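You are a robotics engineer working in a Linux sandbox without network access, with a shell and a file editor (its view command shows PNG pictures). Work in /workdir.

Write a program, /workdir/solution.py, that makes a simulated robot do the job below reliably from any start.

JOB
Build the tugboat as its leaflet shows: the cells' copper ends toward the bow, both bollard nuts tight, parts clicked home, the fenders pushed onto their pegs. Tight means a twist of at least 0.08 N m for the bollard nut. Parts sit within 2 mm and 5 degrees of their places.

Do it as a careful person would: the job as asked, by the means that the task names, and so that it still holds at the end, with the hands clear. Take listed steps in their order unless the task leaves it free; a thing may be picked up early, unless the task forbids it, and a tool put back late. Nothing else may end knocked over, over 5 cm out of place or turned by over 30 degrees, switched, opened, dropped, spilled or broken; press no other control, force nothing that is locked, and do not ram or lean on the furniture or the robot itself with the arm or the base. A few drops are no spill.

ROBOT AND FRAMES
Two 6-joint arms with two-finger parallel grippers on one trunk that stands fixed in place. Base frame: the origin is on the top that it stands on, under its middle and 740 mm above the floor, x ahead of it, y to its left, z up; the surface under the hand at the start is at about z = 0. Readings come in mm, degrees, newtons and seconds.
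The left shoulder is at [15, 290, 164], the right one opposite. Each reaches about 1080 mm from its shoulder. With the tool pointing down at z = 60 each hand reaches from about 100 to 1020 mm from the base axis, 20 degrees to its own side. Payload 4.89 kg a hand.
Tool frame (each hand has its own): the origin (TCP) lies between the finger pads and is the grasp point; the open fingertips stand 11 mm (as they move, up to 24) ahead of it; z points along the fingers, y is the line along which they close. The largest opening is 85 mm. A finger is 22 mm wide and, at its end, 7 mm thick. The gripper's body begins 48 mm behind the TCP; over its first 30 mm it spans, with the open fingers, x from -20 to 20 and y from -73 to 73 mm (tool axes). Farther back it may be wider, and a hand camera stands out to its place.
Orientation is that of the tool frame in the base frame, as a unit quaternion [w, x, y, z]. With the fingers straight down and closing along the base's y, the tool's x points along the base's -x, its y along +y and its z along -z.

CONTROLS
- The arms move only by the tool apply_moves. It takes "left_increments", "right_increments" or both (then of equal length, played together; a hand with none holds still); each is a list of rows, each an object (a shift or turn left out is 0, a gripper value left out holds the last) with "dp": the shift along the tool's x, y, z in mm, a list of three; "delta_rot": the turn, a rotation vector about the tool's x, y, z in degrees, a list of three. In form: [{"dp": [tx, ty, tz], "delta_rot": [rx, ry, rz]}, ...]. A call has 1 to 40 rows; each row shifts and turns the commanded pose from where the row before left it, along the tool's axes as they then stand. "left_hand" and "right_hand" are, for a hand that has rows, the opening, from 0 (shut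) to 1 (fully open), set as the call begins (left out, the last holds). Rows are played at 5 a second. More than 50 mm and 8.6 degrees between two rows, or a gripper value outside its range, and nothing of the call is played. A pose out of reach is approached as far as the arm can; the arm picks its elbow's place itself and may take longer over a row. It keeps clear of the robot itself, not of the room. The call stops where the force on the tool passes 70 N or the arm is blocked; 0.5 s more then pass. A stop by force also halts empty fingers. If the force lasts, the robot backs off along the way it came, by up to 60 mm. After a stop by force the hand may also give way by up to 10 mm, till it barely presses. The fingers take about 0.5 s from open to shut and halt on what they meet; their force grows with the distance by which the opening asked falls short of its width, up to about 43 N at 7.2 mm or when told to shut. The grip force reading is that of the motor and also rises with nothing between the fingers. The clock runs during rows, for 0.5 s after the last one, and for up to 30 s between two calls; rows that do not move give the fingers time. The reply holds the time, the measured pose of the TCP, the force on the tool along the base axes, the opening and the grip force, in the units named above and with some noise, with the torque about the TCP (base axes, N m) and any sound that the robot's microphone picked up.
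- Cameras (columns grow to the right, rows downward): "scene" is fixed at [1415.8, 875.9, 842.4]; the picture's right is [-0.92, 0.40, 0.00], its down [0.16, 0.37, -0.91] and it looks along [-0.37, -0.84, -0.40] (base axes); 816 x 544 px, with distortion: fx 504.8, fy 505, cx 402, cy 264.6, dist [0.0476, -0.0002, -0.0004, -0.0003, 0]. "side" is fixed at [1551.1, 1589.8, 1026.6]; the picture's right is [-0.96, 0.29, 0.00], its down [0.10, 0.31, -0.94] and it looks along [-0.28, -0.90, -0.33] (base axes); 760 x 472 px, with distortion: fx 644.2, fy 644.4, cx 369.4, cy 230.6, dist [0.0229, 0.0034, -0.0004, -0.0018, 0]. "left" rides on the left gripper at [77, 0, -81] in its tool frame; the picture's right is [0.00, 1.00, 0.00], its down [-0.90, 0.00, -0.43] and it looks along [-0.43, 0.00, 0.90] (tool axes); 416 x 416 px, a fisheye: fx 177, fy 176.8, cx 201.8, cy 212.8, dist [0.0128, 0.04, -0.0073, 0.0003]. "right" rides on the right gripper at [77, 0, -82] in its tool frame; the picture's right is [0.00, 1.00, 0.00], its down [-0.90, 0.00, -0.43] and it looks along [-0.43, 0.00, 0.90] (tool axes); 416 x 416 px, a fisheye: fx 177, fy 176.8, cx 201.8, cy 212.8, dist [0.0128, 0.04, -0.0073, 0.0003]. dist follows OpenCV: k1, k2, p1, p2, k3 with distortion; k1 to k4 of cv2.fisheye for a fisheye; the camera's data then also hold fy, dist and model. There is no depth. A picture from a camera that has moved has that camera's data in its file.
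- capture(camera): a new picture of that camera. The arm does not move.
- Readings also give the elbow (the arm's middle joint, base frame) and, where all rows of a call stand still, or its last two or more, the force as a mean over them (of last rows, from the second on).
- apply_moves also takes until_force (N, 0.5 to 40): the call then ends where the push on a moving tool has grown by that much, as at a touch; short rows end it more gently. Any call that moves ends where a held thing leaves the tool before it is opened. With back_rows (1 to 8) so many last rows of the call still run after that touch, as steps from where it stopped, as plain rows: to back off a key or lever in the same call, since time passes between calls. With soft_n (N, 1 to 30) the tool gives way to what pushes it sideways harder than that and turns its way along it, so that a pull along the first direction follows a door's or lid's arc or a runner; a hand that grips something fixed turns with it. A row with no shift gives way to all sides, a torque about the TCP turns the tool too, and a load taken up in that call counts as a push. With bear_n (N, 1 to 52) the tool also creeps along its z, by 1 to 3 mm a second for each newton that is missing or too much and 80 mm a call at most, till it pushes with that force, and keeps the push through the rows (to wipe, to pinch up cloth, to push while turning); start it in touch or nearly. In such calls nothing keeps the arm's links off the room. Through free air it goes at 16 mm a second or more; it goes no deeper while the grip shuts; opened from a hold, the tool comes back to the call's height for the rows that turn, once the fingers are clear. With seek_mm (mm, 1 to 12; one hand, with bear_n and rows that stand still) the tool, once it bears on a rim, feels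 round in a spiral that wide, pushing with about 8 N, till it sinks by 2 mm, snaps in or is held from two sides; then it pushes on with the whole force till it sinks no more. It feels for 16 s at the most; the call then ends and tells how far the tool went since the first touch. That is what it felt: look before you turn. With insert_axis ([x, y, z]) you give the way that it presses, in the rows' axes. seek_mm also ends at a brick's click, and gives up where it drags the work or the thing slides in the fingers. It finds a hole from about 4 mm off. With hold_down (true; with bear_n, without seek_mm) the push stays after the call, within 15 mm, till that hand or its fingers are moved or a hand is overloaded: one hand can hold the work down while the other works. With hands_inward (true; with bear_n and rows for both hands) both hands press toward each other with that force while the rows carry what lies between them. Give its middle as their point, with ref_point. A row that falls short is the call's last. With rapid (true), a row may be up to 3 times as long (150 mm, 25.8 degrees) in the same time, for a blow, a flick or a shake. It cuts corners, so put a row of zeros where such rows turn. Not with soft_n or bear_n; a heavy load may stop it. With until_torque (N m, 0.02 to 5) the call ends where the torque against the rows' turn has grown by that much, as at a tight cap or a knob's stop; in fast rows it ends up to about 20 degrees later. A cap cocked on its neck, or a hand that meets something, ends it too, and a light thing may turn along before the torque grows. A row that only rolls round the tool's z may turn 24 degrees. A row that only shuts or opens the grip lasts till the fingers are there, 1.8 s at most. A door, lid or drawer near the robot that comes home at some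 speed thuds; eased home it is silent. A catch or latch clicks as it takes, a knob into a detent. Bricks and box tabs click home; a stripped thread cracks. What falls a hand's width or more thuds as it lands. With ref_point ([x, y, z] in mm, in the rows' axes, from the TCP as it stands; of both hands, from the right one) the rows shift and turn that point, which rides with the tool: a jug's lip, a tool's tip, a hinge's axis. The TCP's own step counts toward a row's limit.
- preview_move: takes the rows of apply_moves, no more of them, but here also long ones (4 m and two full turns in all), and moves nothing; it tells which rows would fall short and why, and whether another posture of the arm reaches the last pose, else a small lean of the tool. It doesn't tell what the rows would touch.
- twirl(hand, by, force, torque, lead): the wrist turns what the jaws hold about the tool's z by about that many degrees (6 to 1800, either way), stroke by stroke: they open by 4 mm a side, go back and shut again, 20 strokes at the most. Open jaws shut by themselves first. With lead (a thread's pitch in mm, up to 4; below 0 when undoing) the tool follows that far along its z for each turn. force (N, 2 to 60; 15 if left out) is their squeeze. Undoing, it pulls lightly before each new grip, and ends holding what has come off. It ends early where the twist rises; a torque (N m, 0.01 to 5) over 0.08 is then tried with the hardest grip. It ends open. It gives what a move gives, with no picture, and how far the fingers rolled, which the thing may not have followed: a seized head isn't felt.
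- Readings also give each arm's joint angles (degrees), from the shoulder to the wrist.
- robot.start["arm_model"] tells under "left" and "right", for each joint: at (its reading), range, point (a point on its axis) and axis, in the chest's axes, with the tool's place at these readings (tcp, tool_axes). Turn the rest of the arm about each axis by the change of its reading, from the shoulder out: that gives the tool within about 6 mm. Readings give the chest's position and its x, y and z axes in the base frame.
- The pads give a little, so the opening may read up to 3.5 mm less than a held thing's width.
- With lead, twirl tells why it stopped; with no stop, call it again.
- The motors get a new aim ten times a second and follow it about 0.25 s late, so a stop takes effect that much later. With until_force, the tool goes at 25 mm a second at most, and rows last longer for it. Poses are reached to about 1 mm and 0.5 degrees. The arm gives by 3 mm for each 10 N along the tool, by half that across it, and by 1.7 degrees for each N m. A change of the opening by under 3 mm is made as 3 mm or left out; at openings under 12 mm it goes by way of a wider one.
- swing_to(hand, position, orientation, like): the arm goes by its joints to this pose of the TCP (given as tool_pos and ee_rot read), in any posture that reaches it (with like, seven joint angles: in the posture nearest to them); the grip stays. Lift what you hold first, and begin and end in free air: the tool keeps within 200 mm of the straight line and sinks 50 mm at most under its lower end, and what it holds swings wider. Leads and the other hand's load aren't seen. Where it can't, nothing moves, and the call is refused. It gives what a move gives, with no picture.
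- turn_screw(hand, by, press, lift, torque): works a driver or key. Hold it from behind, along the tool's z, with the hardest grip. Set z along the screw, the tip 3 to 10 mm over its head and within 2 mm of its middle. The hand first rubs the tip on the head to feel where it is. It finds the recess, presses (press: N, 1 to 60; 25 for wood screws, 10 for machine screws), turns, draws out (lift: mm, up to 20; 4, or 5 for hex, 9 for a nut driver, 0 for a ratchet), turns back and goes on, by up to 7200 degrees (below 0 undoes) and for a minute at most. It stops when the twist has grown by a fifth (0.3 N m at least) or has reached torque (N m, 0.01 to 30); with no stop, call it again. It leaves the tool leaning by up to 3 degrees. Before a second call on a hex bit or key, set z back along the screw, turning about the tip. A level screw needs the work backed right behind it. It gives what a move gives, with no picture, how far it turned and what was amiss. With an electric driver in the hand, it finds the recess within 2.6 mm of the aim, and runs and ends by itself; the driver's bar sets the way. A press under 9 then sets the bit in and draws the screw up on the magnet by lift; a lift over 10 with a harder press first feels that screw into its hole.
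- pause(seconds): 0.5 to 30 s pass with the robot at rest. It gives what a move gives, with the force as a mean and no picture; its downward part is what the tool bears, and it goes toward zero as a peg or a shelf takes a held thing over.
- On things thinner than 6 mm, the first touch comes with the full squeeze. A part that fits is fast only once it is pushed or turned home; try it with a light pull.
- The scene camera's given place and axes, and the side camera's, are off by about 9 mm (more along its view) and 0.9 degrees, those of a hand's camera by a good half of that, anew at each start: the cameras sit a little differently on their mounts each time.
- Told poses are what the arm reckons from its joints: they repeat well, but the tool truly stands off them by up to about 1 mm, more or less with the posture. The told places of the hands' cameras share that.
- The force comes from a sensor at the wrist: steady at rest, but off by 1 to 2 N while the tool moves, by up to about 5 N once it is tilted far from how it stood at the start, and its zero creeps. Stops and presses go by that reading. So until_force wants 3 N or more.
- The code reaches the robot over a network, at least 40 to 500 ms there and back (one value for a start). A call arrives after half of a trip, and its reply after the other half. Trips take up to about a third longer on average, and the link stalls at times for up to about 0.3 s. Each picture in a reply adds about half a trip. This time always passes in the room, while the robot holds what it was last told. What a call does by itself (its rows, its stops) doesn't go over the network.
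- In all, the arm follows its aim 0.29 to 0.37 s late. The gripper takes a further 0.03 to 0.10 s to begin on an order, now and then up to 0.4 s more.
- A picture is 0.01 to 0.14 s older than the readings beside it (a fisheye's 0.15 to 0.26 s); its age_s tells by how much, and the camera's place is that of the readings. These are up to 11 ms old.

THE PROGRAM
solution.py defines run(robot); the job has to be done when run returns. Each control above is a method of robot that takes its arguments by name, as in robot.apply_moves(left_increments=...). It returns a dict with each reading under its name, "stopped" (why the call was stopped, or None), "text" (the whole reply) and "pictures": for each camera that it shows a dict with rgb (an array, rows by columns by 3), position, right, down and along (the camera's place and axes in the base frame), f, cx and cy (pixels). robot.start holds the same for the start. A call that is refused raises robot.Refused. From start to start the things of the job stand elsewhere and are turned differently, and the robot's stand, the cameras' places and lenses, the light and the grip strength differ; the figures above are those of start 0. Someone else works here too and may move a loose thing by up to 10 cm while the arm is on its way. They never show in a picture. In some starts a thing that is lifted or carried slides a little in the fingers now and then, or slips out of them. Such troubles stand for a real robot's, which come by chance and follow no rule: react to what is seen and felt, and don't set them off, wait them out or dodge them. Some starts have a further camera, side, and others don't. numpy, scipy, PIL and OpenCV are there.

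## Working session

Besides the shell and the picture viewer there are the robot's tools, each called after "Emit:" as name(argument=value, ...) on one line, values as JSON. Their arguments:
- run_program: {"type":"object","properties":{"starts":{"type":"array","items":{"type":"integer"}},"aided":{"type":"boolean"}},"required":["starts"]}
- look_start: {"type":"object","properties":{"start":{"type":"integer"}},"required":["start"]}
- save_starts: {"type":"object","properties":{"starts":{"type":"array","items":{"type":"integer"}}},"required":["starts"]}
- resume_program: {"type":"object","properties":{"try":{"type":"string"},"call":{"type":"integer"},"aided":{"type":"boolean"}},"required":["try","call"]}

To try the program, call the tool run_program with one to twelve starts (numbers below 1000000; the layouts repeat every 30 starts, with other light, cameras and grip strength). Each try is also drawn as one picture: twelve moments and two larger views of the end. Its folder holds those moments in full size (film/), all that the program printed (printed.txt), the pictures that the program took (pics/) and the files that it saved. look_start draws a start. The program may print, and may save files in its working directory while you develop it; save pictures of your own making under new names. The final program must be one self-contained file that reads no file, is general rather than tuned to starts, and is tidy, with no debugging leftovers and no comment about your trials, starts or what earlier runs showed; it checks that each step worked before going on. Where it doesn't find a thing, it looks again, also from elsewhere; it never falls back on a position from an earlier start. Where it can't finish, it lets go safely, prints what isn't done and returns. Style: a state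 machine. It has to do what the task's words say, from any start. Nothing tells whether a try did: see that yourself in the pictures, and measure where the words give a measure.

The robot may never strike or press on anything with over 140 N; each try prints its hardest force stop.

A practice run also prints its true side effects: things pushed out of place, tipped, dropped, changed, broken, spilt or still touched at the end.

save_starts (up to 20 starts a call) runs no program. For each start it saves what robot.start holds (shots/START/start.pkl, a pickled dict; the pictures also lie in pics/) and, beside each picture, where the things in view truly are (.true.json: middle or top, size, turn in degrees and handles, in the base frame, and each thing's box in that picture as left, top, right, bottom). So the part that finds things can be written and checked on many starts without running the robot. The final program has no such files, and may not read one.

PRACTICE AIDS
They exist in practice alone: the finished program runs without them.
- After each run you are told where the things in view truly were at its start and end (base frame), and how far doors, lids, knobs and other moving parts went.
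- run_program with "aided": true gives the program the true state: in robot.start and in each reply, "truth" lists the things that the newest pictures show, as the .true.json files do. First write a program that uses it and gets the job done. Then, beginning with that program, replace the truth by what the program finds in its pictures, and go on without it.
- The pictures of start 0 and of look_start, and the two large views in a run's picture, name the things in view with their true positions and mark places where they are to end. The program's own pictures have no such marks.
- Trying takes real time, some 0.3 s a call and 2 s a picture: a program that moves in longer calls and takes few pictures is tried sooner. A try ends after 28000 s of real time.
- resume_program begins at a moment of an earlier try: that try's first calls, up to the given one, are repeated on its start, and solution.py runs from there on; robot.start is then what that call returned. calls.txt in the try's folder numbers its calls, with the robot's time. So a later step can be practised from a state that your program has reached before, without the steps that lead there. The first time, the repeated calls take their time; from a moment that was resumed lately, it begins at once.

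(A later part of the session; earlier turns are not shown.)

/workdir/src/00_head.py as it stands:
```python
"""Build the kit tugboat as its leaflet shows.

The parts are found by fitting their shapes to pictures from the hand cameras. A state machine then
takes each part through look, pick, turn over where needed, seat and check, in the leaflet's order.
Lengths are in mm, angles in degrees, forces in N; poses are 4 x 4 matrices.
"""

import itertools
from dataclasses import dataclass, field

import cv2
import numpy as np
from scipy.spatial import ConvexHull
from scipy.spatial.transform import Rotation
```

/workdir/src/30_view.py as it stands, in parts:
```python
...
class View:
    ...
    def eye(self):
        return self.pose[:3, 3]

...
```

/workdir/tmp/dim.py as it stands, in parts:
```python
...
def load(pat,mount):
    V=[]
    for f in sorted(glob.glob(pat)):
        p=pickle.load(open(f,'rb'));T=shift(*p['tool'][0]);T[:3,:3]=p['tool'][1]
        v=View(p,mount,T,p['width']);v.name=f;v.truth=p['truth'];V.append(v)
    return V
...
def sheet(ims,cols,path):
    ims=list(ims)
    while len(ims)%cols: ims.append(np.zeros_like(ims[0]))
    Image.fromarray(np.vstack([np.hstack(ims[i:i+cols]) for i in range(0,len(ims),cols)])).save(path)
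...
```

```bash
cd /workdir; cat tmp/dim.py tmp/fithull.py tmp/fitparts.py tmp/d13.py dev/xlib.py dev/e3.py tmp/camlib.py
```

```text
import sys,pickle,glob,os
exec(''.join(open(f).read() for f in ['src/00_head.py','src/10_geom.py','src/30_view.py']))
from PIL import Image
def tip(w): return 11+np.sqrt(57.5**2-(w/2-5.7)**2)-44
_G={}
def gripper(w,m=0):
    w=round(w)
    if (w,m) not in _G:
        t=tip(w);h=w/2;S=[box(BLACK,both(21+m),both(40+m),(-80,-48+m)),rod(BLACK,38+m,(-140,-74))]
        for s in(1,-1):
            S.append(Solid(BLACK,[(x,s*y,z) for x in both(11+m) for y,z in((h-m,t+m),(h+8+m,t+m),(h+14+m,t-36),(h-m,t-38))]))
            S.append(Solid(BLACK,[(x,s*y,z) for x in both(20+m) for y,z in((h+1-m,t-38),(h+33+m,t-44),(68,-90),(7,-80))]))
        _G[w,m]=Shape(S)
    return _G[w,m]
def mount_of(m): return shift(*m[:3])@turn(m[3:],1)
def load(pat,mount):
    V=[]
    for f in sorted(glob.glob(pat)):
        p=pickle.load(open(f,'rb'));T=shift(*p['tool'][0]);T[:3,:3]=p['tool'][1]
        v=View(p,mount,T,p['width']);v.name=f;v.truth=p['truth'];V.append(v)
    return V
def crop(v,Tg,span,n,items=(),g=1.0):
    Tg=np.array(Tg,float);a=unit(Tg-v.eye);r=np.cross(a,EZ)
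    if np.linalg.norm(r)<0.15: r=v.pose[:3,0]-a*(a@v.pose[:3,0])
    r=unit(r);d=np.cross(a,r);s=span/n
    jj,ii=np.meshgrid(np.arange(n)-n/2,np.arange(n)-n/2)
    uv=v.pixels(Tg+jj[...,None]*r*s+ii[...,None]*d*s).astype(np.float32)
    im=np.clip(cv2.remap(v.rgb,uv,None,cv2.INTER_CUBIC),0,255);im=(255*(im/255)**g).astype(np.uint8).copy()
    for sh,T in items:
        tr=trace(sh,T,v);W=carry(T,tr.points)-v.eye
        W=W*((np.linalg.norm(Tg-v.eye))/(W@a))[:,None]+v.eye-Tg
        for (x,y),sd in zip(np.column_stack([W@r,W@d])/s+n/2,tr.sides):
            cv2.circle(im,(int(x*8),int(y*8)),8,(255,0,255) if sd[0]!=sd[1] else (0,255,255),-1,cv2.LINE_AA,3)
    return im
def sheet(ims,cols,path):
    ims=list(ims)
    while len(ims)%cols: ims.append(np.zeros_like(ims[0]))
    Image.fromarray(np.vstack([np.hstack(ims[i:i+cols]) for i in range(0,len(ims),cols)])).save(path)
def dimfit(build,par,insts,reaches=(4,3,3,2,2,1.5,1.5),fixed=(),mounts=(),pri=3.0,verbose=True):
    """insts: list of [pose, views, dofmask]"""
    names=[k for k in par if k not in fixed];par=dict(par);p0=dict(par)
    for reach in reaches:
        sh=build(**par);alt=[build(**{**par,k:par[k]+0.003}) for k in names]
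        n=len(names)+6*len(insts)+6*len(mounts);A=np.zeros((n,n));b=np.zeros(n);es=[]
        for i,(T,V,dof) in enumerate(insts):
            for v in V:
                tr=trace(sh,T,v)
                if len(tr.points)<8: continue
                W,e,G,w=edge_equations(v,T,tr,reach);J=np.zeros((len(e),n));eye=carry(inverse(T),v.eye)
                n0=len(sh.edges(eye)[0])
                for k,s2 in enumerate(alt):
                    q=s2.edges(eye)[0]
                    if len(q)==n0: J[:,k]=((carry(T,q[tr.index])-W)*G).sum(1)/0.003
                o=len(names)+6*i;J[:,o:o+6]=motion_rows(W,G,T[:3,3])
                for k,m in enumerate(mounts):
                    if v.mount is m:
                        M=-motion_rows(W,G,v.eye);R=v.pose[:3,:3];o=len(names)+6*len(insts)+6*k
                        J[:,o:o+3]=M[:,:3]@R;J[:,o+3:o+6]=M[:,3:]@R
                A+=(J*w[:,None]).T@J;b+=J.T@(w*e);es.append((np.abs(e)*w).sum()/w.sum())
        d=np.full(n,1e-2);d[:len(names)]=1/pri**2;b[:len(names)]+=np.array([p0[k]-par[k] for k in names])/pri**2
        for i,(T,V,dof) in enumerate(insts): d[len(names)+6*i:len(names)+6*i+6]=np.where(dof,1e-1,1e9)
        x=np.linalg.solve(A+np.diag(d),b)
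        for k,nm in enumerate(names): par[nm]+=x[k]
        for i,it in enumerate(insts): it[0]=nudge(it[0],x[len(names)+6*i:len(names)+6*i+6],it[0][:3,3].copy())
        for k,m in enumerate(mounts):
            o=len(names)+6*len(insts)+6*k;m[:]=m@mount_of(x[o:o+6])
    sd=np.sqrt(np.diag(np.linalg.inv(A+np.diag(d))))
    if verbose:
        print('err',round(np.mean(es),2),' '.join(f'{k}={par[k]:.1f}'+(f'(±{sd[i]:.1f})' if sd[i]>0.25 else '') for i,k in enumerate(names)))
        for T,V,dof in insts: print('   pose',np.round(T[:3,3],2),np.round(spin(T),2))
        for m in mounts: print('   mount',np.round(m[:3,3],2),np.round(spin(m),2))
    return par,build(**par)
FLAT=np.array([1,1,0,0,0,1],bool);FREE=np.ones(6,bool);XYZ=np.array([1,1,1,0,0,1],bool)
M13=mount_of(np.load('tmp/m13.npy'))
def L13(n): return load(f'runs/004_start13/{n}_*.pkl',M13)
exec(open('tmp/dim.py').read())
XS=[-120,-118.5,-115.5,-110.5,-103.5,-94.5,-83.5,-69.5,-50,30,50.5,65.5,80.5,95.5,107.5,114,116.5]
HW=[3,10,19.7,29,36.4,41.5,45.4,47.4,48,47.6,44.6,40.5,33.8,24.3,13.9,6.5,1.5]
OL=np.array([(x,w) for x,w in zip(XS,HW)]+[(x,-w) for x,w in zip(XS,HW)][::-1])
def inset(ol,d):
    t=unit(np.roll(ol,-1,0)-np.roll(ol,1,0));n=np.column_stack([t[:,1],-t[:,0]])
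    return ol+n*d
def scaled(dx0,dx1,dy):
    x=OL[:,0];return np.column_stack([x+np.where(x<0,-x/120*dx0,-x/116.5*dx1),OL[:,1]*(48-dy)/48])
def ring(paint,mid,ri,ro,z0,z1):
    a,b=circle(mid,ri*1.01,12),circle(mid,ro*1.01,12);S=[]
    for k in range(12):
        q=[a[k],a[k-1],b[k-1],b[k]];ln=[np.c_[np.array(e),[z1,z1]] for e in((a[k],a[k-1]),(b[k],b[k-1]))]
        S.append(Solid(paint,[(*p,z) for p in q for z in(z0,z1)],ln))
    return S
def hull(rz,o0,o1,oy,i0,i1,iy,fz,f0,f1,fy,pz,py,a0,a1,b0,b1,wz,r0,r1,ri,ro,rtz,m0,m1,my,mw,mz,s0,s1,pr,ptz,sr,sz,g0,g1,gz,gr,gy,c0,c1,cl,cw,cz,cy,cd):
    O,I,Fl=scaled(o0,o1,oy),scaled(i0,i1,iy),scaled(f0,f1,fy);S=[]
    for k in range(len(O)):
        top=lambda A,z:np.array([(*A[k],z),(*A[k-1],z)])
        S.append(Solid(BLUE,np.vstack([top(O,rz),top(I,rz),top(Fl,fz),top((O+Fl*2)/3,fz)]),[top(O,rz),top(I,rz),top(Fl,fz+0.1)]))
    S.append(Solid(BLUE,[(*p,z) for p in Fl for z in(0,fz)]))
    S+=[box(BLACK,(a1,b0),both(py),(fz,pz)),box(BLACK,(a0,a1),both(py),(fz,wz)),box(BLACK,(b0,b1),both(py),(fz,wz))]
    for x in(r0,r1): S+=ring(BLUE,(x,0),ri,ro,fz,rtz)
    S+=[box(BLUE,(m0,m0+mw),both(my),(fz,mz)),box(BLUE,(m1-mw,m1),both(my),(fz,mz))]+[box(BLUE,(m0,m1),sorted((s*my,s*(my-mw))),(fz,mz)) for s in(1,-1)]
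    for x in(s0,s1): S+=[rod(BLUE,pr,(fz,ptz),(x,0)),rod(STEEL,sr,(ptz,sz),(x,0))]
    for x in(g0,g1):
        for s in(1,-1): S.append(rod(BLUE,gr,sorted((s*45,s*gy)),(x,gz),axis=1))
    for x in(c0,c1):
        for y in(cy+cd,cy-cd,-cy+cd,-cy-cd): S.append(box(HOLE,(x-cl,x+cl),(y-cw,y+cw),(pz,cz)))
    return Shape(S,2.5)
par=dict(rz=43,o0=0,o1=0,oy=0,i0=4,i1=6,iy=4,fz=11,f0=12,f1=20,fy=9,pz=13.2,py=26,a0=-47,a1=-44,b0=8,b1=11,wz=24,r0=33.5,r1=65.5,ri=10.5,ro=13,rtz=16,m0=-84.5,m1=-52.5,my=13.5,mw=3,mz=15,s0=-102,s1=94,pr=6,ptz=43,sr=3,sz=60,g0=-44,g1=14,gz=28,gr=6,gy=61,c0=-37,c1=1,cl=2.5,cw=1,cz=19,cy=15,cd=9)
V=L13('hull')
I=[[shift(458.2,-10.5,9)@turn(EZ,90),V,np.array([1,0,0,0,0,1],bool)]]
par,sh=dimfit(hull,par,I,reaches=(5,4,3,3,2,2,1.5,1.5))
sheet([crop(V[i],[460,y,25],140,500,[(sh,I[0][0])],0.7) for i,y in ((0,-80),(1,-30),(2,30),(7,-80),(6,-30),(4,40),(8,-80),(9,-30),(11,50))],3,'tmp/a.png')
exec(open('tmp/dim.py').read())
ims=[]
ALL=[v for n in('deck','cradle','rack','motor','cell','wheel','cabin','roof','mast','stand','winch','stack','ring') for v in L13(n)]
def near(c,n=8):
    c=np.array(c,float);V=[v for v in ALL if v.shows(c[None]+[[0,0,0],[15,0,0],[-15,0,0],[0,15,0],[0,-15,0]]).all()]
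    return sorted(V,key=lambda v:np.linalg.norm(v.eye-c))[:n]
def go(name,build,par,poses,span,g=1,dof=FLAT,**k):
    print(name);I=[[T,near(T[:3,3]),dof] for T in poses]
    par,sh=dimfit(build,par,I,**k)
    for T,V,_ in I[:1]: ims.extend(crop(v,T[:3,3],span,300,[(sh,T)],g) for v in V[:5])
def motor(x0,x1,x2,x3,x4,x5,r,hy,hz,ch,cy,cz):
    oc=lambda a,b,c:[(a,b-c),(a-c,b),(c-a,b),(-a,b-c),(-a,c-b),(c-a,-b),(a-c,-b),(a,c-b)]
    return Shape([rod(RED,r,(x0,x1),axis=0),rod(STEEL,1,(x1,x2),axis=0),prism(STEEL,oc(hy,hz,ch),x2,x3,0),prism(CREAM,oc(cy,cz,1),x4,x5,0)],2)
go('motor',motor,dict(x0=-18,x1=-10,x2=-7,x3=13,x4=13.5,x5=18,r=3.3,hy=10,hz=8,ch=2,cy=9.5,cz=7.5),[shift(371.7,-351.5,10)@turn(EZ,8)@turn(EX,90)],55,fixed=('x0','ch'))
def cabin(hx,hy,zt,bx0,bx1,by,bz,px,pr,pz,wx,wd,wz,wr):
    S=[box(WHITE,both(hx),both(hy),(-20,zt)),box(WHITE,(bx0,bx1),both(by),(zt,bz)),rod(WHITE,pr,(zt,pz),(px,0))]
    S+=[rod(GLASS,wr,both(hy+0.2),(wx+k*wd,wz),1) for k in(-1,0,1)]
    return Shape(S,3)
go('cabin',cabin,dict(hx=42,hy=28,zt=12,bx0=3,bx1=33,by=17,bz=17,px=-25,pr=7,pz=20,wx=0,wd=24,wz=-1,wr=5),[shift(426.7,244.5,29)@turn(EZ,2)],120,1.3)
def wheel(hx,hy,zt,bx,by,bz,wz0,wz1,ww,wd,s0,s1):
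    S=[box(WHITE,both(hx),both(hy),(-17,zt)),box(WHITE,both(bx),both(by),(zt,bz))]
    S+=[box(GLASS,(hx-1,hx+0.2),(k*wd-ww,k*wd+ww),(wz0,wz1)) for k in(-1,0,1)]+[box(GLASS,(s0,s1),both(hy+0.2),(wz0,wz1))]
    return Shape(S,2.5)
go('wheel',wheel,dict(hx=19,hy=21,zt=13,bx=9,by=10,bz=17,wz0=-2,wz1=9,ww=5,wd=12.5,s0=-4,s1=13),[shift(508.7,161.5,26)@turn(EZ,90)],75,1)
def winch(hx,hy,zb,cx,cy0,cy1,zt,dr,dz,sx,sy):
    return Shape([box(GREEN,both(hx),both(hy),(-12.5,zb)),box(GREEN,both(cx),(cy0,cy1),(zb,zt)),box(GREEN,both(cx),(-cy1,-cy0),(zb,zt)),rod(TAN,dr,both(cy0),(0,dz),1),box(HOLE,both(sx),both(sy),(-12.6,-12))],2)
go('winch',winch,dict(hx=10,hy=15,zb=-4,cx=9,cy0=12,cy1=15,zt=12.5,dr=6.5,dz=5,sx=6.5,sy=8.5),[shift(633.7,261.5,19)@turn(EZ,-76)@turn(EY,94)],55,1,dof=FREE)
def stack(r,z1,r2,z2): return Shape([rod(YELLOW,r,(-22,z1)),rod(YELLOW,r2,(z1,z2))],2)
go('stack',stack,dict(r=13,z1=15,r2=8,z2=22),[shift(650.7,344.5,13)@turn(EZ,-175)@turn(EY,90)],75)
sheet(ims,5,'tmp/a.png');ims=[]
def roof(hx,hy,z1,r,z2,hr): return Shape([box(RED,both(hx),both(hy),(0,z1)),rod(RED,r,(z1,z2)),rod(HOLE,hr,(z1,z2+0.1))],2.5)
go('roof',roof,dict(hx=24,hy=25,z1=8,r=6.5,z2=16,hr=3.2),[shift(522,289,9)@turn(EZ,45)],90,reaches=(9,7,5,4,3,3,2,2,1.5))
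def cap(r,h,hr): return Shape([rod(BLACK,r,(0,h)),rod(HOLE,hr,(1,h+0.1))],2)
go('cap',cap,dict(r=13,h=12,hr=8),[shift(675,195,9)],55,0.6,reaches=(7,5,4,3,3,2,2,1.5))
def mast(r0,z0,z1,r1,z2,r2,z3): return Shape([rod(WHITE,r0,(z0,z1)),rod(YELLOW,r1,(z1,z2)),rod(WHITE,r2,(z2,z3))],2)
go('mast',mast,dict(r0=3.2,z0=-35,z1=-7.5,r1=7.5,z2=7.5,r2=2.2,z3=23),[shift(555,149,16.5)@turn(EZ,-90)@turn(EY,86)],80,dof=FREE,fixed=('z1',),reaches=(7,5,4,3,3,2,2,1.5))
def cell(r,x0,x1,x2): return Shape([rod(GREEN,r,(x0,x1),axis=0),rod(COPPER,r,(x1,x2),axis=0),rod(STEEL,2.5,(x2,x2+1),axis=0)],2)
go('cell',cell,dict(r=7,x0=-25,x1=11,x2=24),[shift(632.7,-250.5,16)@turn(EZ,179),shift(642.7,-311.5,16)@turn(EZ,73)],70,fixed=('x0',))
def nut(r,z1,r2,z2): return Shape([rod(BLACK,r,(-8.5,z1)),rod(BLACK,r2,(z1,z2))],2)
go('nut',nut,dict(r=8.5,z1=4.5,r2=9.5,z2=8.5),[shift(593.7,300.5,17.5),shift(437.7,308.5,17.5)],36,0.5)
def fender(r,h,hr): return Shape([rod(BLACK,r,both(h)),rod(HOLE,hr,both(h+0.1))],2)
go('fender',fender,dict(r=14,h=5.5,hr=5),[shift(x+.7,y-.5,27)@turn(EY,90) for x in(411,459) for y in(-266,-206)],50,0.5,dof=XYZ)
sheet(ims,5,'tmp/b.png')
import sys; sys.path.insert(0,'tmp')
from camlib import *
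import pickle,glob
m=np.load('tmp/m13.npy')
def L(n): return [corr(pickle.load(open(f,'rb')),m) for f in sorted(glob.glob(f'runs/004_start13/{n}_*.pkl'))]
def edgepic(p):
    g=np.log(p['rgb'].astype(np.float32)+20)
    e=np.sqrt((cv2.Sobel(g,5,1,0)**2+cv2.Sobel(g,5,0,1)**2).sum(2))
    yy,xx=np.mgrid[:416,:416]
    ok=(np.hypot(xx-p['cx'],yy-p['cy'])<200)&((yy<240)|((abs(xx-205)<55)&(yy<330)))
    q=dict(p);q['rgb']=np.dstack([np.minimum(e,2.5)*ok,ok,ok]).astype(np.float32);return q
def avg(E,o,ex,ey,w,h):
    s=sum(plane_view(q,o,ex,ey,w,h,cv2.INTER_LINEAR) for q in E)
    return s[...,0]/(s[...,1]+0.5)
def show(a,hi=2.0): return np.repeat(np.clip(a/hi*255,0,255).astype(np.uint8)[...,None],3,2)
def grid(im,u0,v0,res,step=10,su=1,sv=1):
    im=im.copy();h,w=im.shape[:2]
    for k in range(-100,100):
        x=int(round((k*step-u0)/res*su));y=int(round((k*step-v0)/res*sv))
        if 0<=x<w: cv2.line(im,(x,0),(x,6),(255,255,0));cv2.putText(im,str(k*step),(x-8,17),0,0.33,(255,255,0))
        if 0<=y<h: cv2.line(im,(0,y),(6,y),(255,255,0));cv2.putText(im,str(k*step),(8,y+3),0,0.33,(255,255,0))
    return im
import numpy as np, time, pickle, json
from scipy.spatial.transform import Rotation as Rot
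def q2R(q): return Rot.from_quat([q[1],q[2],q[3],q[0]]).as_matrix()
def R2q(R):
    q=Rot.from_matrix(R).as_quat(); return [float(q[3]),float(q[0]),float(q[1]),float(q[2])]
def rot(axis,deg):
    a=np.array({'x':[1,0,0],'y':[0,1,0],'z':[0,0,1]}[axis] if isinstance(axis,str) else axis,float)
    return Rot.from_rotvec(a/np.linalg.norm(a)*np.radians(deg)).as_matrix()
DOWN=np.diag([-1.,1,-1])
def down(yaw=0): return rot('z',yaw)@DOWN
CAM_P=np.array([77,0,-81.5]); CAM_R=np.array([[0,1,0],[-0.9016,0,-0.4326],[-0.4326,0,0.9016]]).T
class X:
    def __init__(s,robot):
        s.r=robot; s.last=robot.start; s.n=0
    def pose(s,h): return np.array(s.last[h+'_tool_pos']),q2R(s.last[h+'_ee_rot'])
    def rows(s,p0,R0,p1,R1,step=40,ang=8,nmin=1):
        rv=Rot.from_matrix(R0.T@R1).as_rotvec()
        n=max(nmin,int(np.ceil(np.linalg.norm(p1-p0)/step)),int(np.ceil(np.degrees(np.linalg.norm(rv))/ang)))
        out=[];R=R0
        for i in range(n):
            out.append({'dp':[float(v) for v in R.T@(p1-p0)/n],'delta_rot':[float(v) for v in np.degrees(rv)/n]})
            R=R@Rot.from_rotvec(rv/n).as_matrix()
        return out
    def call(s,h,rows,grip=None,**kw):
        kw[h+'_increments']=rows
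        if grip is not None: kw[h+'_hand']=float(np.clip(grip/85.,0,1))
        s.last=s.r.apply_moves(**kw); return s.last
    def move(s,h,p,R=None,step=40,ang=8,grip=None,still=0,say=None,**kw):
        p0,R0=s.pose(h)
        if R is None: R=R0
        rows=s.rows(p0,R0,np.array(p,float),R,step,ang)+[{}]*still
        for i in range(0,len(rows),40):
            r=s.call(h,rows[i:i+40],grip,**kw)
            if r['stopped']: break
        p1,R1=s.pose(h)
        if say or r['stopped']: s.say(h,say or 'move',' err',np.round(p1-p,1),round(np.degrees(np.linalg.norm(Rot.from_matrix(R.T@R1).as_rotvec())),2))
        return r
    def say(s,h,*a):
        r=s.last
        print(*a,'| t',r.get('clock'),'p',r[h+'_tool_pos'],'F',r[h+'_contact_force'],'T',r[h+'_wrist_torque'],'w',r[h+'_grip_width'],'g',r[h+'_grasp_force'],'stop',r['stopped'],{k:v for k,v in r.items() if not k.startswith(('left','right','chest')) and k not in('clock','text','pictures','stopped','truth','arm_model')})
    def grip(s,h,w,n=3):
        return s.call(h,[{}]*n,w)
    def snap(s,cam,name=None):
        r=s.r.capture(camera=cam); p=r['pictures'][cam]
        if name:
            q=dict(p); 
            if cam in('left','right'): q['tool']=s.pose(cam); q['width']=s.last[cam+'_grip_width']
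            q['truth']=r.get('truth')
            pickle.dump(q,open(name+'.pkl','wb'))
        return p
    def cam_pose(s,pos,along,right):
        along=np.array(along,float);along/=np.linalg.norm(along)
        right=np.array(right,float);right-=along*(right@along);right/=np.linalg.norm(right)
        Rc=np.stack([right,np.cross(along,right),along],1)
        R=Rot.from_matrix(Rc@CAM_R.T).as_matrix()
        return np.array(pos,float)-R@CAM_P,R
def run(robot):
    x=X(robot)
    d=[t for t in robot.start['truth'] if t['name']=='tugboat deck'][0]['centre']
    H=np.array([d[0]-152,d[1],0])
    def both(pl,Rl,pr,Rr,**kw):
        a=x.rows(*x.pose('left'),pl,Rl,45); b=x.rows(*x.pose('right'),pr,Rr,45); n=max(len(a),len(b))
        a=x.rows(*x.pose('left'),pl,Rl,45,nmin=n); b=x.rows(*x.pose('right'),pr,Rr,45,nmin=n)
        x.last=robot.apply_moves(left_increments=a+[{}],right_increments=b+[{}],**kw)
        if x.last['stopped']: print(x.last['stopped'])
    k=0
    for cx,cy in((-40,190),(-40,320),(60,320),(160,320),(160,190),(60,190)):
        both(H+[cx+77,cy,150],down(0),H+[cx+77,-cy,150],down(0))
        x.snap('left',f'sl{k}');x.snap('right',f'sr{k}');k+=1
    for h,o,sg in(('right','left',-1),('left','right',1)):
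        k=0
        for cam,yaw,tilt in(((10,60,180),0,0),((90,0,180),0,-15),((-10,-50,180),0,0),((0,90,140),-80*sg,25),((60,0,200),-140*sg,0),((0,-70,180),70*sg,0),((150,0,230),0,0)):
            R=down(yaw)@rot('y',-tilt); p=H+np.array(cam)*[1,sg,1]-R@CAM_P
            if k==0:
                po=H+[100,-sg*400,220]
                both(*((p,R,po,down(0)) if h=='left' else (po,down(0),p,R)))
            else:
                if k==5: x.move(h,(p+x.pose(h)[0])/2,down(-40*sg))
                x.move(h,p,R,still=1,step=45)
            x.snap(h,f'c{h[0]}{k}');k+=1
    for h in('left','right'):
        for w in(60,40,20,0):
            x.grip(h,w,4); x.snap(h,f'g{h[0]}{w}')
import numpy as np, cv2, json
from PIL import Image
def load_pic(path):
    d=json.load(open(path+'.json')); d['rgb']=np.array(Image.open(path+'.png').convert('RGB'))
    for k in('position','right','down','along','dist'): d[k]=np.array(d[k],float)
    return d
def project(p,P):
    P=np.asarray(P,float)
    R=np.stack([p['right'],p['down'],p['along']])
    c=(P-p['position'])@R.T
    k=p['dist']
    if p['model']=='fisheye':
        r=np.hypot(c[...,0],c[...,1]); th=np.arctan2(r,c[...,2]); t2=th*th
        td=th*(1+t2*(k[0]+t2*(k[1]+t2*(k[2]+t2*k[3]))))
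        s=td/np.maximum(r,1e-9)
        return np.stack([p['f']*c[...,0]*s+p['cx'],p['fy']*c[...,1]*s+p['cy']],-1)
    x=c[...,0]/c[...,2];y=c[...,1]/c[...,2];r2=x*x+y*y
    g=1+r2*(k[0]+r2*(k[1]+r2*k[4]))
    return np.stack([p['f']*(x*g+2*k[2]*x*y+k[3]*(r2+2*x*x))+p['cx'],p['fy']*(y*g+k[2]*(r2+2*y*y)+2*k[3]*x*y)+p['cy']],-1)
def ray(p,uv):
    uv=np.asarray(uv,float)
    x=(uv[...,0]-p['cx'])/p['f'];y=(uv[...,1]-p['cy'])/p['fy'];k=p['dist']
    if p['model']=='fisheye':
        td=np.hypot(x,y);th=td.copy()
        for i in range(12):
            t2=th*th
            f=th*(1+t2*(k[0]+t2*(k[1]+t2*(k[2]+t2*k[3]))))-td
            df=1+t2*(3*k[0]+t2*(5*k[1]+t2*(7*k[2]+t2*9*k[3])))
            th=th-f/df
        s=np.sin(th)/np.maximum(td,1e-9)
        c=np.stack([x*s,y*s,np.cos(th)],-1)
    else:
        a,b=x.copy(),y.copy()
        for i in range(10):
            r2=a*a+b*b;g=1+r2*(k[0]+r2*(k[1]+r2*k[4]))
            a,b=(x-2*k[2]*a*b-k[3]*(r2+2*a*a))/g,(y-k[2]*(r2+2*b*b)-2*k[3]*a*b)/g
        c=np.stack([a,b,np.ones_like(a)],-1);c/=np.linalg.norm(c,axis=-1,keepdims=True)
    return c@np.stack([p['right'],p['down'],p['along']])
def hit(p,uv,z):
    r=ray(p,uv);t=(z-p['position'][2])/r[...,2]
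    return p['position']+r*t[...,None]
def plane_view(p,o,ex,ey,w,h,interp=cv2.INTER_CUBIC):
    jj,ii=np.meshgrid(np.arange(w),np.arange(h))
    P=np.asarray(o,float)+jj[...,None]*np.asarray(ex,float)+ii[...,None]*np.asarray(ey,float)
    uv=project(p,P).astype(np.float32)
    return cv2.remap(p['rgb'],uv[...,0],uv[...,1],interp)
def ortho(p,x0,x1,y0,y1,z,res):
    return plane_view(p,[x0,y0,z],[0,res,0],[res,0,0],int((y1-y0)/res),int((x1-x0)/res))
def tri(pl):
    A=np.zeros((3,3));b=np.zeros(3)
    for p,uv in pl:
        r=ray(p,np.array(uv,float));M=np.eye(3)-np.outer(r,r);A+=M;b+=M@p['position']
    X=np.linalg.solve(A,b)
    return X,[np.linalg.norm(project(p,X)-uv) for p,uv in pl]
def look(p,T,span,n=400,up=(0,0,1)):
    T=np.array(T,float);a=T-p['position'];a/=np.linalg.norm(a)
    r=np.cross(a,up)
    if np.linalg.norm(r)<0.15: r=p['right']-a*(a@p['right'])
    r/=np.linalg.norm(r);d=np.cross(a,r);s=span/n
    return plane_view(p,T-(r+d)*span/2,r*s,d*s,n,n,cv2.INTER_LANCZOS4)
def sheet(ims,cols,path):
    ims=list(ims)
    while len(ims)%cols: ims.append(np.zeros_like(ims[0]))
    Image.fromarray(np.vstack([np.hstack(ims[i:i+cols]) for i in range(0,len(ims),cols)])).save(path)
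def gam(im,g): return (255*(im/255.)**g).astype(np.uint8)
from scipy.spatial.transform import Rotation as Rot
def corr(p,m):
    q=dict(p);Rc=np.stack([p['right'],p['down'],p['along']],1)
    q['position']=p['position']+Rc@m[:3]
    R=Rc@Rot.from_rotvec(np.radians(m[3:6])).as_matrix()
    q['right'],q['down'],q['along']=R.T
    return q
```

View /workdir/start0/pics/000_scene.png

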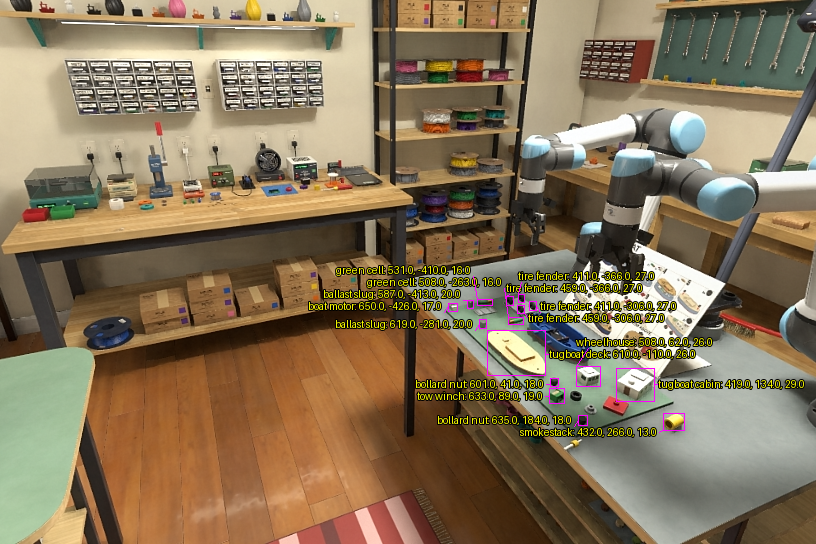

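```bash
cd /workdir; ls runs/003_start0 runs/003_start0/pics | head -60; cat > tmp/a.py <<'E'
exec(open('tmp/dim.py').read())
V=load('runs/005_start6/s[lr]*.pkl',np.eye(4))
sheet([v.rgb.astype(np.uint8) for v in V],4,'tmp/a.png')
E
python tmp/a.py
```

```text
runs/003_start0:
calls.txt
film
film.png
leaf0.pkl
leaf1.pkl
leaf10.pkl
leaf11.pkl
leaf2.pkl
leaf3.pkl
leaf4.pkl
leaf5.pkl
leaf6.pkl
leaf7.pkl
leaf8.pkl
leaf9.pkl
pics
printed.txt
solution.py

runs/003_start0/pics:
000_left.json
000_left.png
000_right.json
000_right.png
000_scene.json
000_scene.png
000_side.json
000_side.png
002_right.json
002_right.png
011_right.json
011_right.png
013_right.json
013_right.png
015_right.json
015_right.png
017_right.json
017_right.png
020_right.json
020_right.png
022_right.json
022_right.png
024_right.json
024_right.png
027_right.json
027_right.png
029_right.json
029_right.png
031_right.json
031_right.png
034_right.json
034_right.png
036_right.json
036_right.png
```

View /workdir/tmp/a.png

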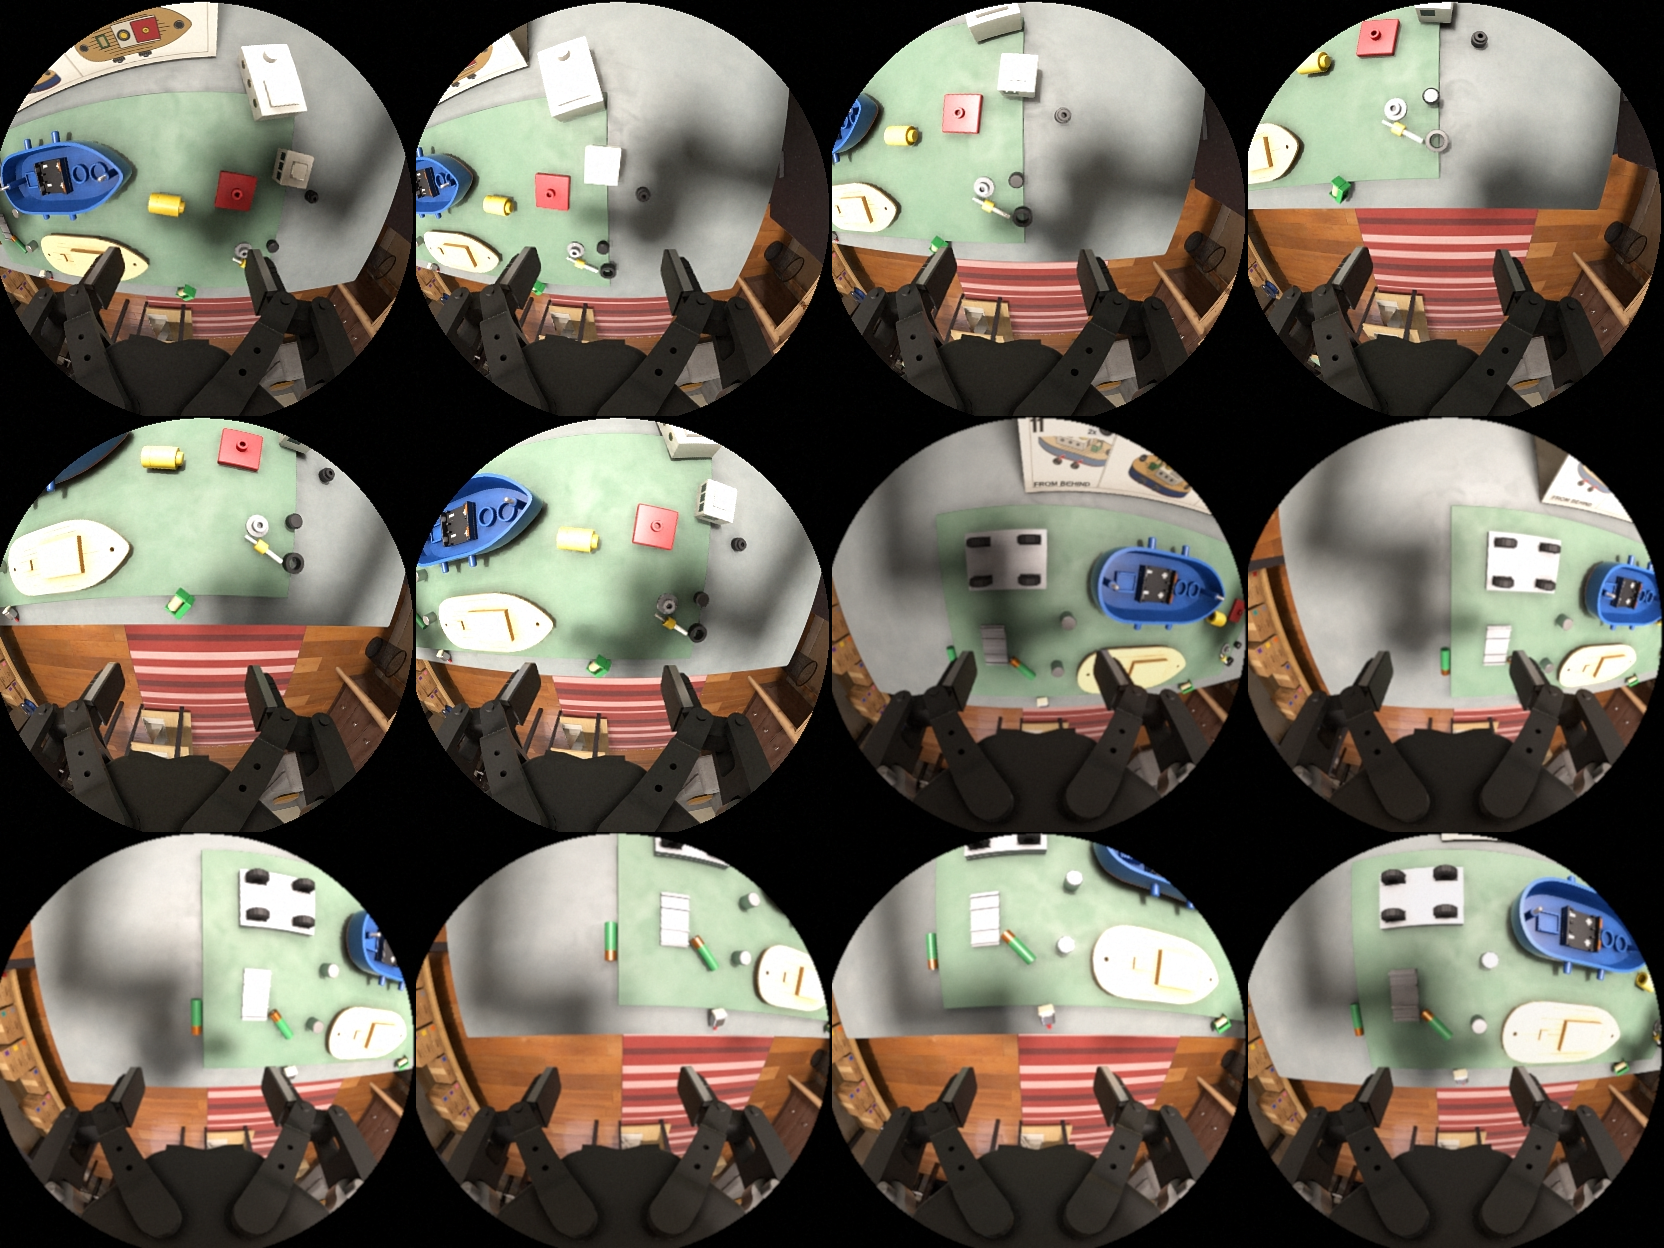

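```bash
cd /workdir; python - <<'E'
import json,glob,pickle
for s in (1,5,14,18,3):
    f=sorted(glob.glob(f'shots/{s}/pics/*scene.true.json'))[0]
    d=json.load(open(f))
    if s==1: print(str(d)[:600])
    L=d if isinstance(d,list) else d['things']
    print(s,[(t['name'].split()[-1],t.get('centre'),{k:v for k,v in t.items() if k not in('name','centre','size','box')}) for t in L if 'fender' not in t['name']])
st=pickle.load(open('shots/1/start.pkl','rb'))
print(st.keys()); print(json.dumps(st['arm_model'])); print(st['text'])
E
```

```text
{'time_s': 0.0, 'things': [{'name': 'ballast slug', 'centre': [597.0, -255.0, 20.0], 'size': [20.0, 20.0, 22.0], 'yaw': -109.0, 'tilt': 0, 'foot_top_z': [9.0, 31.0], 'box': [522, 328, 528, 335]}, {'name': 'ballast slug', 'centre': [646.0, -346.0, 20.0], 'size': [20.0, 20.0, 22.0], 'yaw': -98.0, 'tilt': 0, 'foot_top_z': [9.0, 31.0], 'box': [497, 321, 502, 328]}, {'name': 'tugboat deck', 'centre': [610.0, -110.0, 26.0], 'size': [240.0, 96.0, 14.0], 'yaw': 90.0, 'tilt': 0, 'foot_top_z': [19.0, 33.0], 'box': [525, 333, 584, 367]}, {'name': 'tire fender', 'centre': [459.0, -366.0, 27.0], 'size': [2
1 [('slug', [597.0, -255.0, 20.0], {'yaw': -109.0, 'tilt': 0, 'foot_top_z': [9.0, 31.0]}), ('slug', [646.0, -346.0, 20.0], {'yaw': -98.0, 'tilt': 0, 'foot_top_z': [9.0, 31.0]}), ('deck', [610.0, -110.0, 26.0], {'yaw': 90.0, 'tilt': 0, 'foot_top_z': [19.0, 33.0]}), ('motor', [456.0, -427.0, 17.0], {'yaw': -179.0, 'tilt': 0, 'foot_top_z': [9.0, 25.0]}), ('cell', [657.0, -289.0, 16.0], {'yaw': 36.0, 'tilt': 11, 'foot_top_z': [8.0, 24.0]}), ('cell', [705.0, -419.0, 7.0], {'yaw': -79.0, 'tilt': 169, 'foot_top_z': [-1.0, 15.0]}), ('nut', [510.0, 120.0, 18.0], {'yaw': -150.0, 'tilt': 0, 'foot_top_z': [9.0, 26.0]}), ('nut', [558.0, 207.0, 18.0], {'yaw':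 150.0, 'tilt': 0, 'foot_top_z': [9.0, 26.0]}), ('cabin', [353.0, 169.0, 27.0], {'yaw': 156.0, 'tilt': 9, 'foot_top_z': [0.0, 55.0]}), ('winch', [706.0, -204.0, 13.0], {'yaw': -2.0, 'tilt': 0, 'foot_top_z': [0.0, 25.0]}), ('wheelhouse', [508.0, 62.0, 26.0], {'yaw': 90.0, 'tilt': 0, 'foot_top_z': [9.0, 43.0]}), ('smokestack', [585.0, 53.0, 31.0], {'yaw': 90.0, 'tilt': 0, 'foot_top_z': [9.0, 53.0]})]
5 [('slug', [657.0, -156.0, 20.0], {'yaw': 77.0, 'tilt': 0, 'foot_top_z': [9.0, 31.0]}), ('slug', [622.0, -322.0, 20.0], {'yaw': 171.0, 'tilt': 0, 'foot_top_z': [9.0, 31.0]}), ('deck', [610.0, -10.0, 26.0], {'yaw': 90.0, 'tilt': 0, 'foot_top_z': [19.0, 33.0]}), ('motor', [509.0, -176.0, 17.0], {'yaw': 96.0, 'tilt': 0, 'foot_top_z': [9.0, 25.0]}), ('cell', [681.0, -340.0, 7.0], {'yaw': 51.0, 'tilt': 0, 'foot_top_z': [0.0, 14.0]}), ('cell', [465.0, -328.0, 16.0], {'yaw': -164.0, 'tilt': 11, 'foot_top_z': [8.0, 24.0]}), ('nut', [483.0, 291.0, 18.0], {'yaw': 92.0, 'tilt': 0, 'foot_top_z': [9.0, 26.0]}), ('nut', [665.0, 238.0, 18.0], {'yaw': 24.0, 'tilt': 0, 'foot_top_z': [9.0, 26.0]}), ('cabin', [420.0, 205.0, 29.0], {'yaw': 90.0, 'tilt': 0, 'foot_top_z': [9.0, 49.0]}), ('winch', [693.0, 147.0, 10.0], {'yaw': 23.0, 'tilt': 94, 'foot_top_z': [-1.0, 21.0]}), ('wheelhouse', [493.0, 160.0, 26.0], {'yaw': -45.0, 'tilt': 0, 'foot_top_z': [9.0, 43.0]}), ('smokestack', [585.0, 153.0, 31.0], {'yaw': 90.0, 'tilt': 0, 'foot_top_z': [9.0, 53.0]})]
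14 [('slug', [623.0, -225.0, 20.0], {'yaw': -55.0, 'tilt': 0, 'foot_top_z': [9.0, 31.0]}), ('slug', [435.0, -352.0, 10.0], {'yaw': 180.0, 'tilt': 90, 'foot_top_z': [-4.0, 24.0]}), ('deck', [610.0, -10.0, 26.0], {'yaw': 90.0, 'tilt': 0, 'foot_top_z': [19.0, 33.0]}), ('motor', [574.0, -316.0, 17.0], {'yaw': -101.0, 'tilt': 0, 'foot_top_z': [9.0, 25.0]}), ('cell', [624.0, -172.0, 16.0], {'yaw': -26.0, 'tilt': 11, 'foot_top_z': [8.0, 24.0]}), ('cell', [509.0, -175.0, 16.0], {'yaw': 36.0, 'tilt': 11, 'foot_top_z': [8.0, 24.0]}), ('nut', [640.0, 264.0, 18.0], {'yaw': -131.0, 'tilt': 0, 'foot_top_z': [9.0, 26.0]}), ('nut', [568.0, 307.0, 18.0], {'yaw': 154.0, 'tilt': 0, 'foot_top_z': [9.0, 26.0]}), ('cabin', [416.0, 247.0, 29.0], {'yaw': -11.0, 'tilt': 0, 'foot_top_z': [9.0, 49.0]}), ('winch', [693.0, 300.0, 14.0], {'yaw': 21.0, 'tilt': 70, 'foot_top_z': [0.0, 27.0]}), ('wheelhouse', [489.0, 167.0, 26.0], {'yaw': -27.0, 'tilt': 0, 'foot_top_z': [9.0, 43.0]}), ('smokestack', [585.0, 153.0, 31.0], {'yaw': 90.0, 'tilt': 0, 'foot_top_z': [9.0, 53.0]})]
18 [('slug', [632.0, -408.0, 20.0], {'yaw': -70.0, 'tilt': 0, 'foot_top_z': [9.0, 31.0]}), ('slug', [603.0, -309.0, 20.0], {'yaw': 155.0, 'tilt': 0, 'foot_top_z': [9.0, 31.0]}), ('deck', [610.0, -110.0, 26.0], {'yaw': 90.0, 'tilt': 0, 'foot_top_z': [19.0, 33.0]}), ('motor', [423.0, -433.0, 17.0], {'yaw': 77.0, 'tilt': 0, 'foot_top_z': [9.0, 25.0]}), ('cell', [507.0, -380.0, 16.0], {'yaw': 123.0, 'tilt': 0, 'foot_top_z': [9.0, 23.0]}), ('cell', [645.0, -280.0, 16.0], {'yaw': 88.0, 'tilt': 0, 'foot_top_z': [9.0, 23.0]}), ('nut', [675.0, 52.0, 18.0], {'yaw': 110.0, 'tilt': 0, 'foot_top_z': [9.0, 26.0]}), ('nut', [685.0, 172.0, 9.0], {'yaw': -147.0, 'tilt': 0, 'foot_top_z': [0.0, 17.0]}), ('cabin', [406.0, 183.0, 29.0], {'yaw': 113.0, 'tilt':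 0, 'foot_top_z': [9.0, 49.0]}), ('winch', [504.0, 97.0, 19.0], {'yaw': 140.0, 'tilt': 94, 'foot_top_z': [8.0, 30.0]}), ('wheelhouse', [652.0, 110.0, 26.0], {'yaw': -133.0, 'tilt': 0, 'foot_top_z': [9.0, 43.0]}), ('smokestack', [585.0, 53.0, 31.0], {'yaw': 90.0, 'tilt': 0, 'foot_top_z': [9.0, 53.0]})]
3 [('slug', [577.0, -316.0, 20.0], {'yaw': 99.0, 'tilt': 0, 'foot_top_z': [9.0, 31.0]}), ('slug', [659.0, -167.0, 20.0], {'yaw': -178.0, 'tilt': 0, 'foot_top_z': [9.0, 31.0]}), ('deck', [610.0, -10.0, 26.0], {'yaw': 90.0, 'tilt': 0, 'foot_top_z': [19.0, 33.0]}), ('motor', [510.0, -322.0, 17.0], {'yaw': -139.0, 'tilt': 0, 'foot_top_z': [9.0, 25.0]}), ('cell', [381.0, -328.0, 16.0], {'yaw': 174.0, 'tilt': 11, 'foot_top_z': [8.0, 24.0]}), ('cell', [518.0, -219.0, 16.0], {'yaw': -62.0, 'tilt': 11, 'foot_top_z': [8.0, 24.0]}), ('nut', [589.0, 300.0, 18.0], {'yaw': 162.0, 'tilt': 0, 'foot_top_z': [9.0, 26.0]}), ('nut', [672.0, 231.0, 18.0], {'yaw': 122.0, 'tilt': 0, 'foot_top_z': [9.0, 26.0]}), ('cabin', [402.0, 190.0, 29.0], {'yaw': 71.0, 'tilt': 0, 'foot_top_z': [9.0, 49.0]}), ('winch', [656.0, 341.0, 13.0], {'yaw': 93.0, 'tilt': 0, 'foot_top_z': [0.0, 25.0]}), ('wheelhouse', [584.0, 155.0, 26.0], {'yaw': 180.0, 'tilt': 0, 'foot_top_z': [9.0, 43.0]}), ('smokestack', [657.0, 145.0, 22.0], {'yaw': -95.0, 'tilt': 90, 'foot_top_z': [8.0, 36.0]})]
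dict_keys(['stopped', 'text', 'clock', 'left_tool_pos', 'left_ee_rot', 'left_contact_force', 'left_wrist_torque', 'left_grip_width', 'left_grasp_force', 'left_joint angles', 'left_elbow', 'right_tool_pos', 'right_ee_rot', 'right_contact_force', 'right_wrist_torque', 'right_grip_width', 'right_grasp_force', 'right_joint angles', 'right_elbow', 'chest position', 'chest axes', 'pictures', 'arm_model'])
{"left": {"at": [19.79, 10.86, 0.01, 82.79, 93.59, 90.01, 19.84], "range": [[-170.0, 170.0], [-95.0, 112.0], [0.0, 0.0], [2.0, 164.0], [-66.0, 273.0], [-170.0, 170.0], [-175.0, 175.0]], "point": [[60.0, 420.0, 0.0], [13.3, 290.2, 0.0], [13.3, 290.2, 0.0], [132.9, 386.3, 417.4], [501.0, 253.8, 392.5], [458.0, 134.3, 392.5], [552.0, 100.5, 292.4]], "axis": [[0.0, 0.0, -1.0], [0.3386, 0.9409, 0.0], [0.0, 0.0, 0.0], [0.3386, 0.9409, 0.0], [-0.3386, -0.9409, 0.0], [0.9409, -0.3386, -0.001], [0.0009, -0.0005, 1.0]], "slides": [false, false, false, false, false, false, false], "tcp": [551.9, 100.6, 150.3], "tool_axes": [[-1.0, -0.0009, 0.0009], [-0.0009, 1.0, 0.0005], [-0.0009, 0.0005, -1.0]]}, "right": {"at": [-8.43, -16.24, 0.0, 114.17, 97.93, 89.98, -8.41], "range": [[-170.0, 170.0], [-95.0, 112.0], [0.0, 0.0], [2.0, 164.0], [-66.0, 273.0], [-170.0, 170.0], [-175.0, 175.0]], "point": [[60.0, -420.0, 0.0], [80.2, -283.5, 0.0], [80.2, -283.5, 0.0], [-56.5, -395.6, 408.1], [327.5, -452.6, 354.0], [346.2, -327.0, 354.0], [445.1, -341.6, 254.0]], "axis": [[0.0, 0.0, 1.0], [0.1467, 0.9892, 0.0], [0.0, 0.0, 0.0], [0.1467, 0.9892, 0.0], [-0.1467, -0.9892, 0.0], [-0.9892, 0.1467, 0.0], [0.0001, 0.0004, -1.0]], "slides": [false, false, false, false, false, false, false], "tcp": [445.1, -341.5, 112.0], "tool_axes": [[-1.0, 0.0005, -0.0001], [0.0005, 1.0, 0.0004], [0.0001, 0.0004, -1.0]]}}
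clock: 0.0
left_tool_pos: [552.0, 100.4, 314.3]
left_ee_rot: [-0.001, -0.001, 1.0, 0.0]
left_contact_force: [0.0, -0.1, 0.2]
left_wrist_torque: [0.01, -0.01, 0.0]
left_grip_width: 85.2
left_grasp_force: 0.0
left_joint angles: [19.8, 10.9, 0.0, 82.8, 93.6, 90.0, 19.8]
left_elbow: [133.0, 385.9, 581.0]
right_tool_pos: [445.0, -341.5, 275.9]
right_ee_rot: [0.0, 0.0, 1.0, 0.0]
right_contact_force: [0.0, -0.3, -0.4]
right_wrist_torque: [0.04, 0.0, -0.01]
right_grip_width: 85.2
right_grasp_force: 0.0
right_joint angles: [-8.4, -16.2, 0.0, 114.2, 97.9, 90.0, -8.4]
right_elbow: [-57.1, -396.0, 572.0]
chest position: [-0.0, -0.2, 163.9]
chest axes: [[1.0, 0.0, 0.0], [0.0, 1.0, 0.0], [0.0, 0.0, 1.0]]
```

```bash
cd /workdir; cat > tmp/a.py <<'E'
import sys; sys.path.insert(0,'tmp')
from camlib import *
import pickle
ims=[pickle.load(open(f'runs/003_start0/leaf{i}.pkl','rb'))['rgb'] for i in range(12)]
sheet(ims,4,'tmp/a.png')
E
python tmp/a.py
```

```text
(no output)
```

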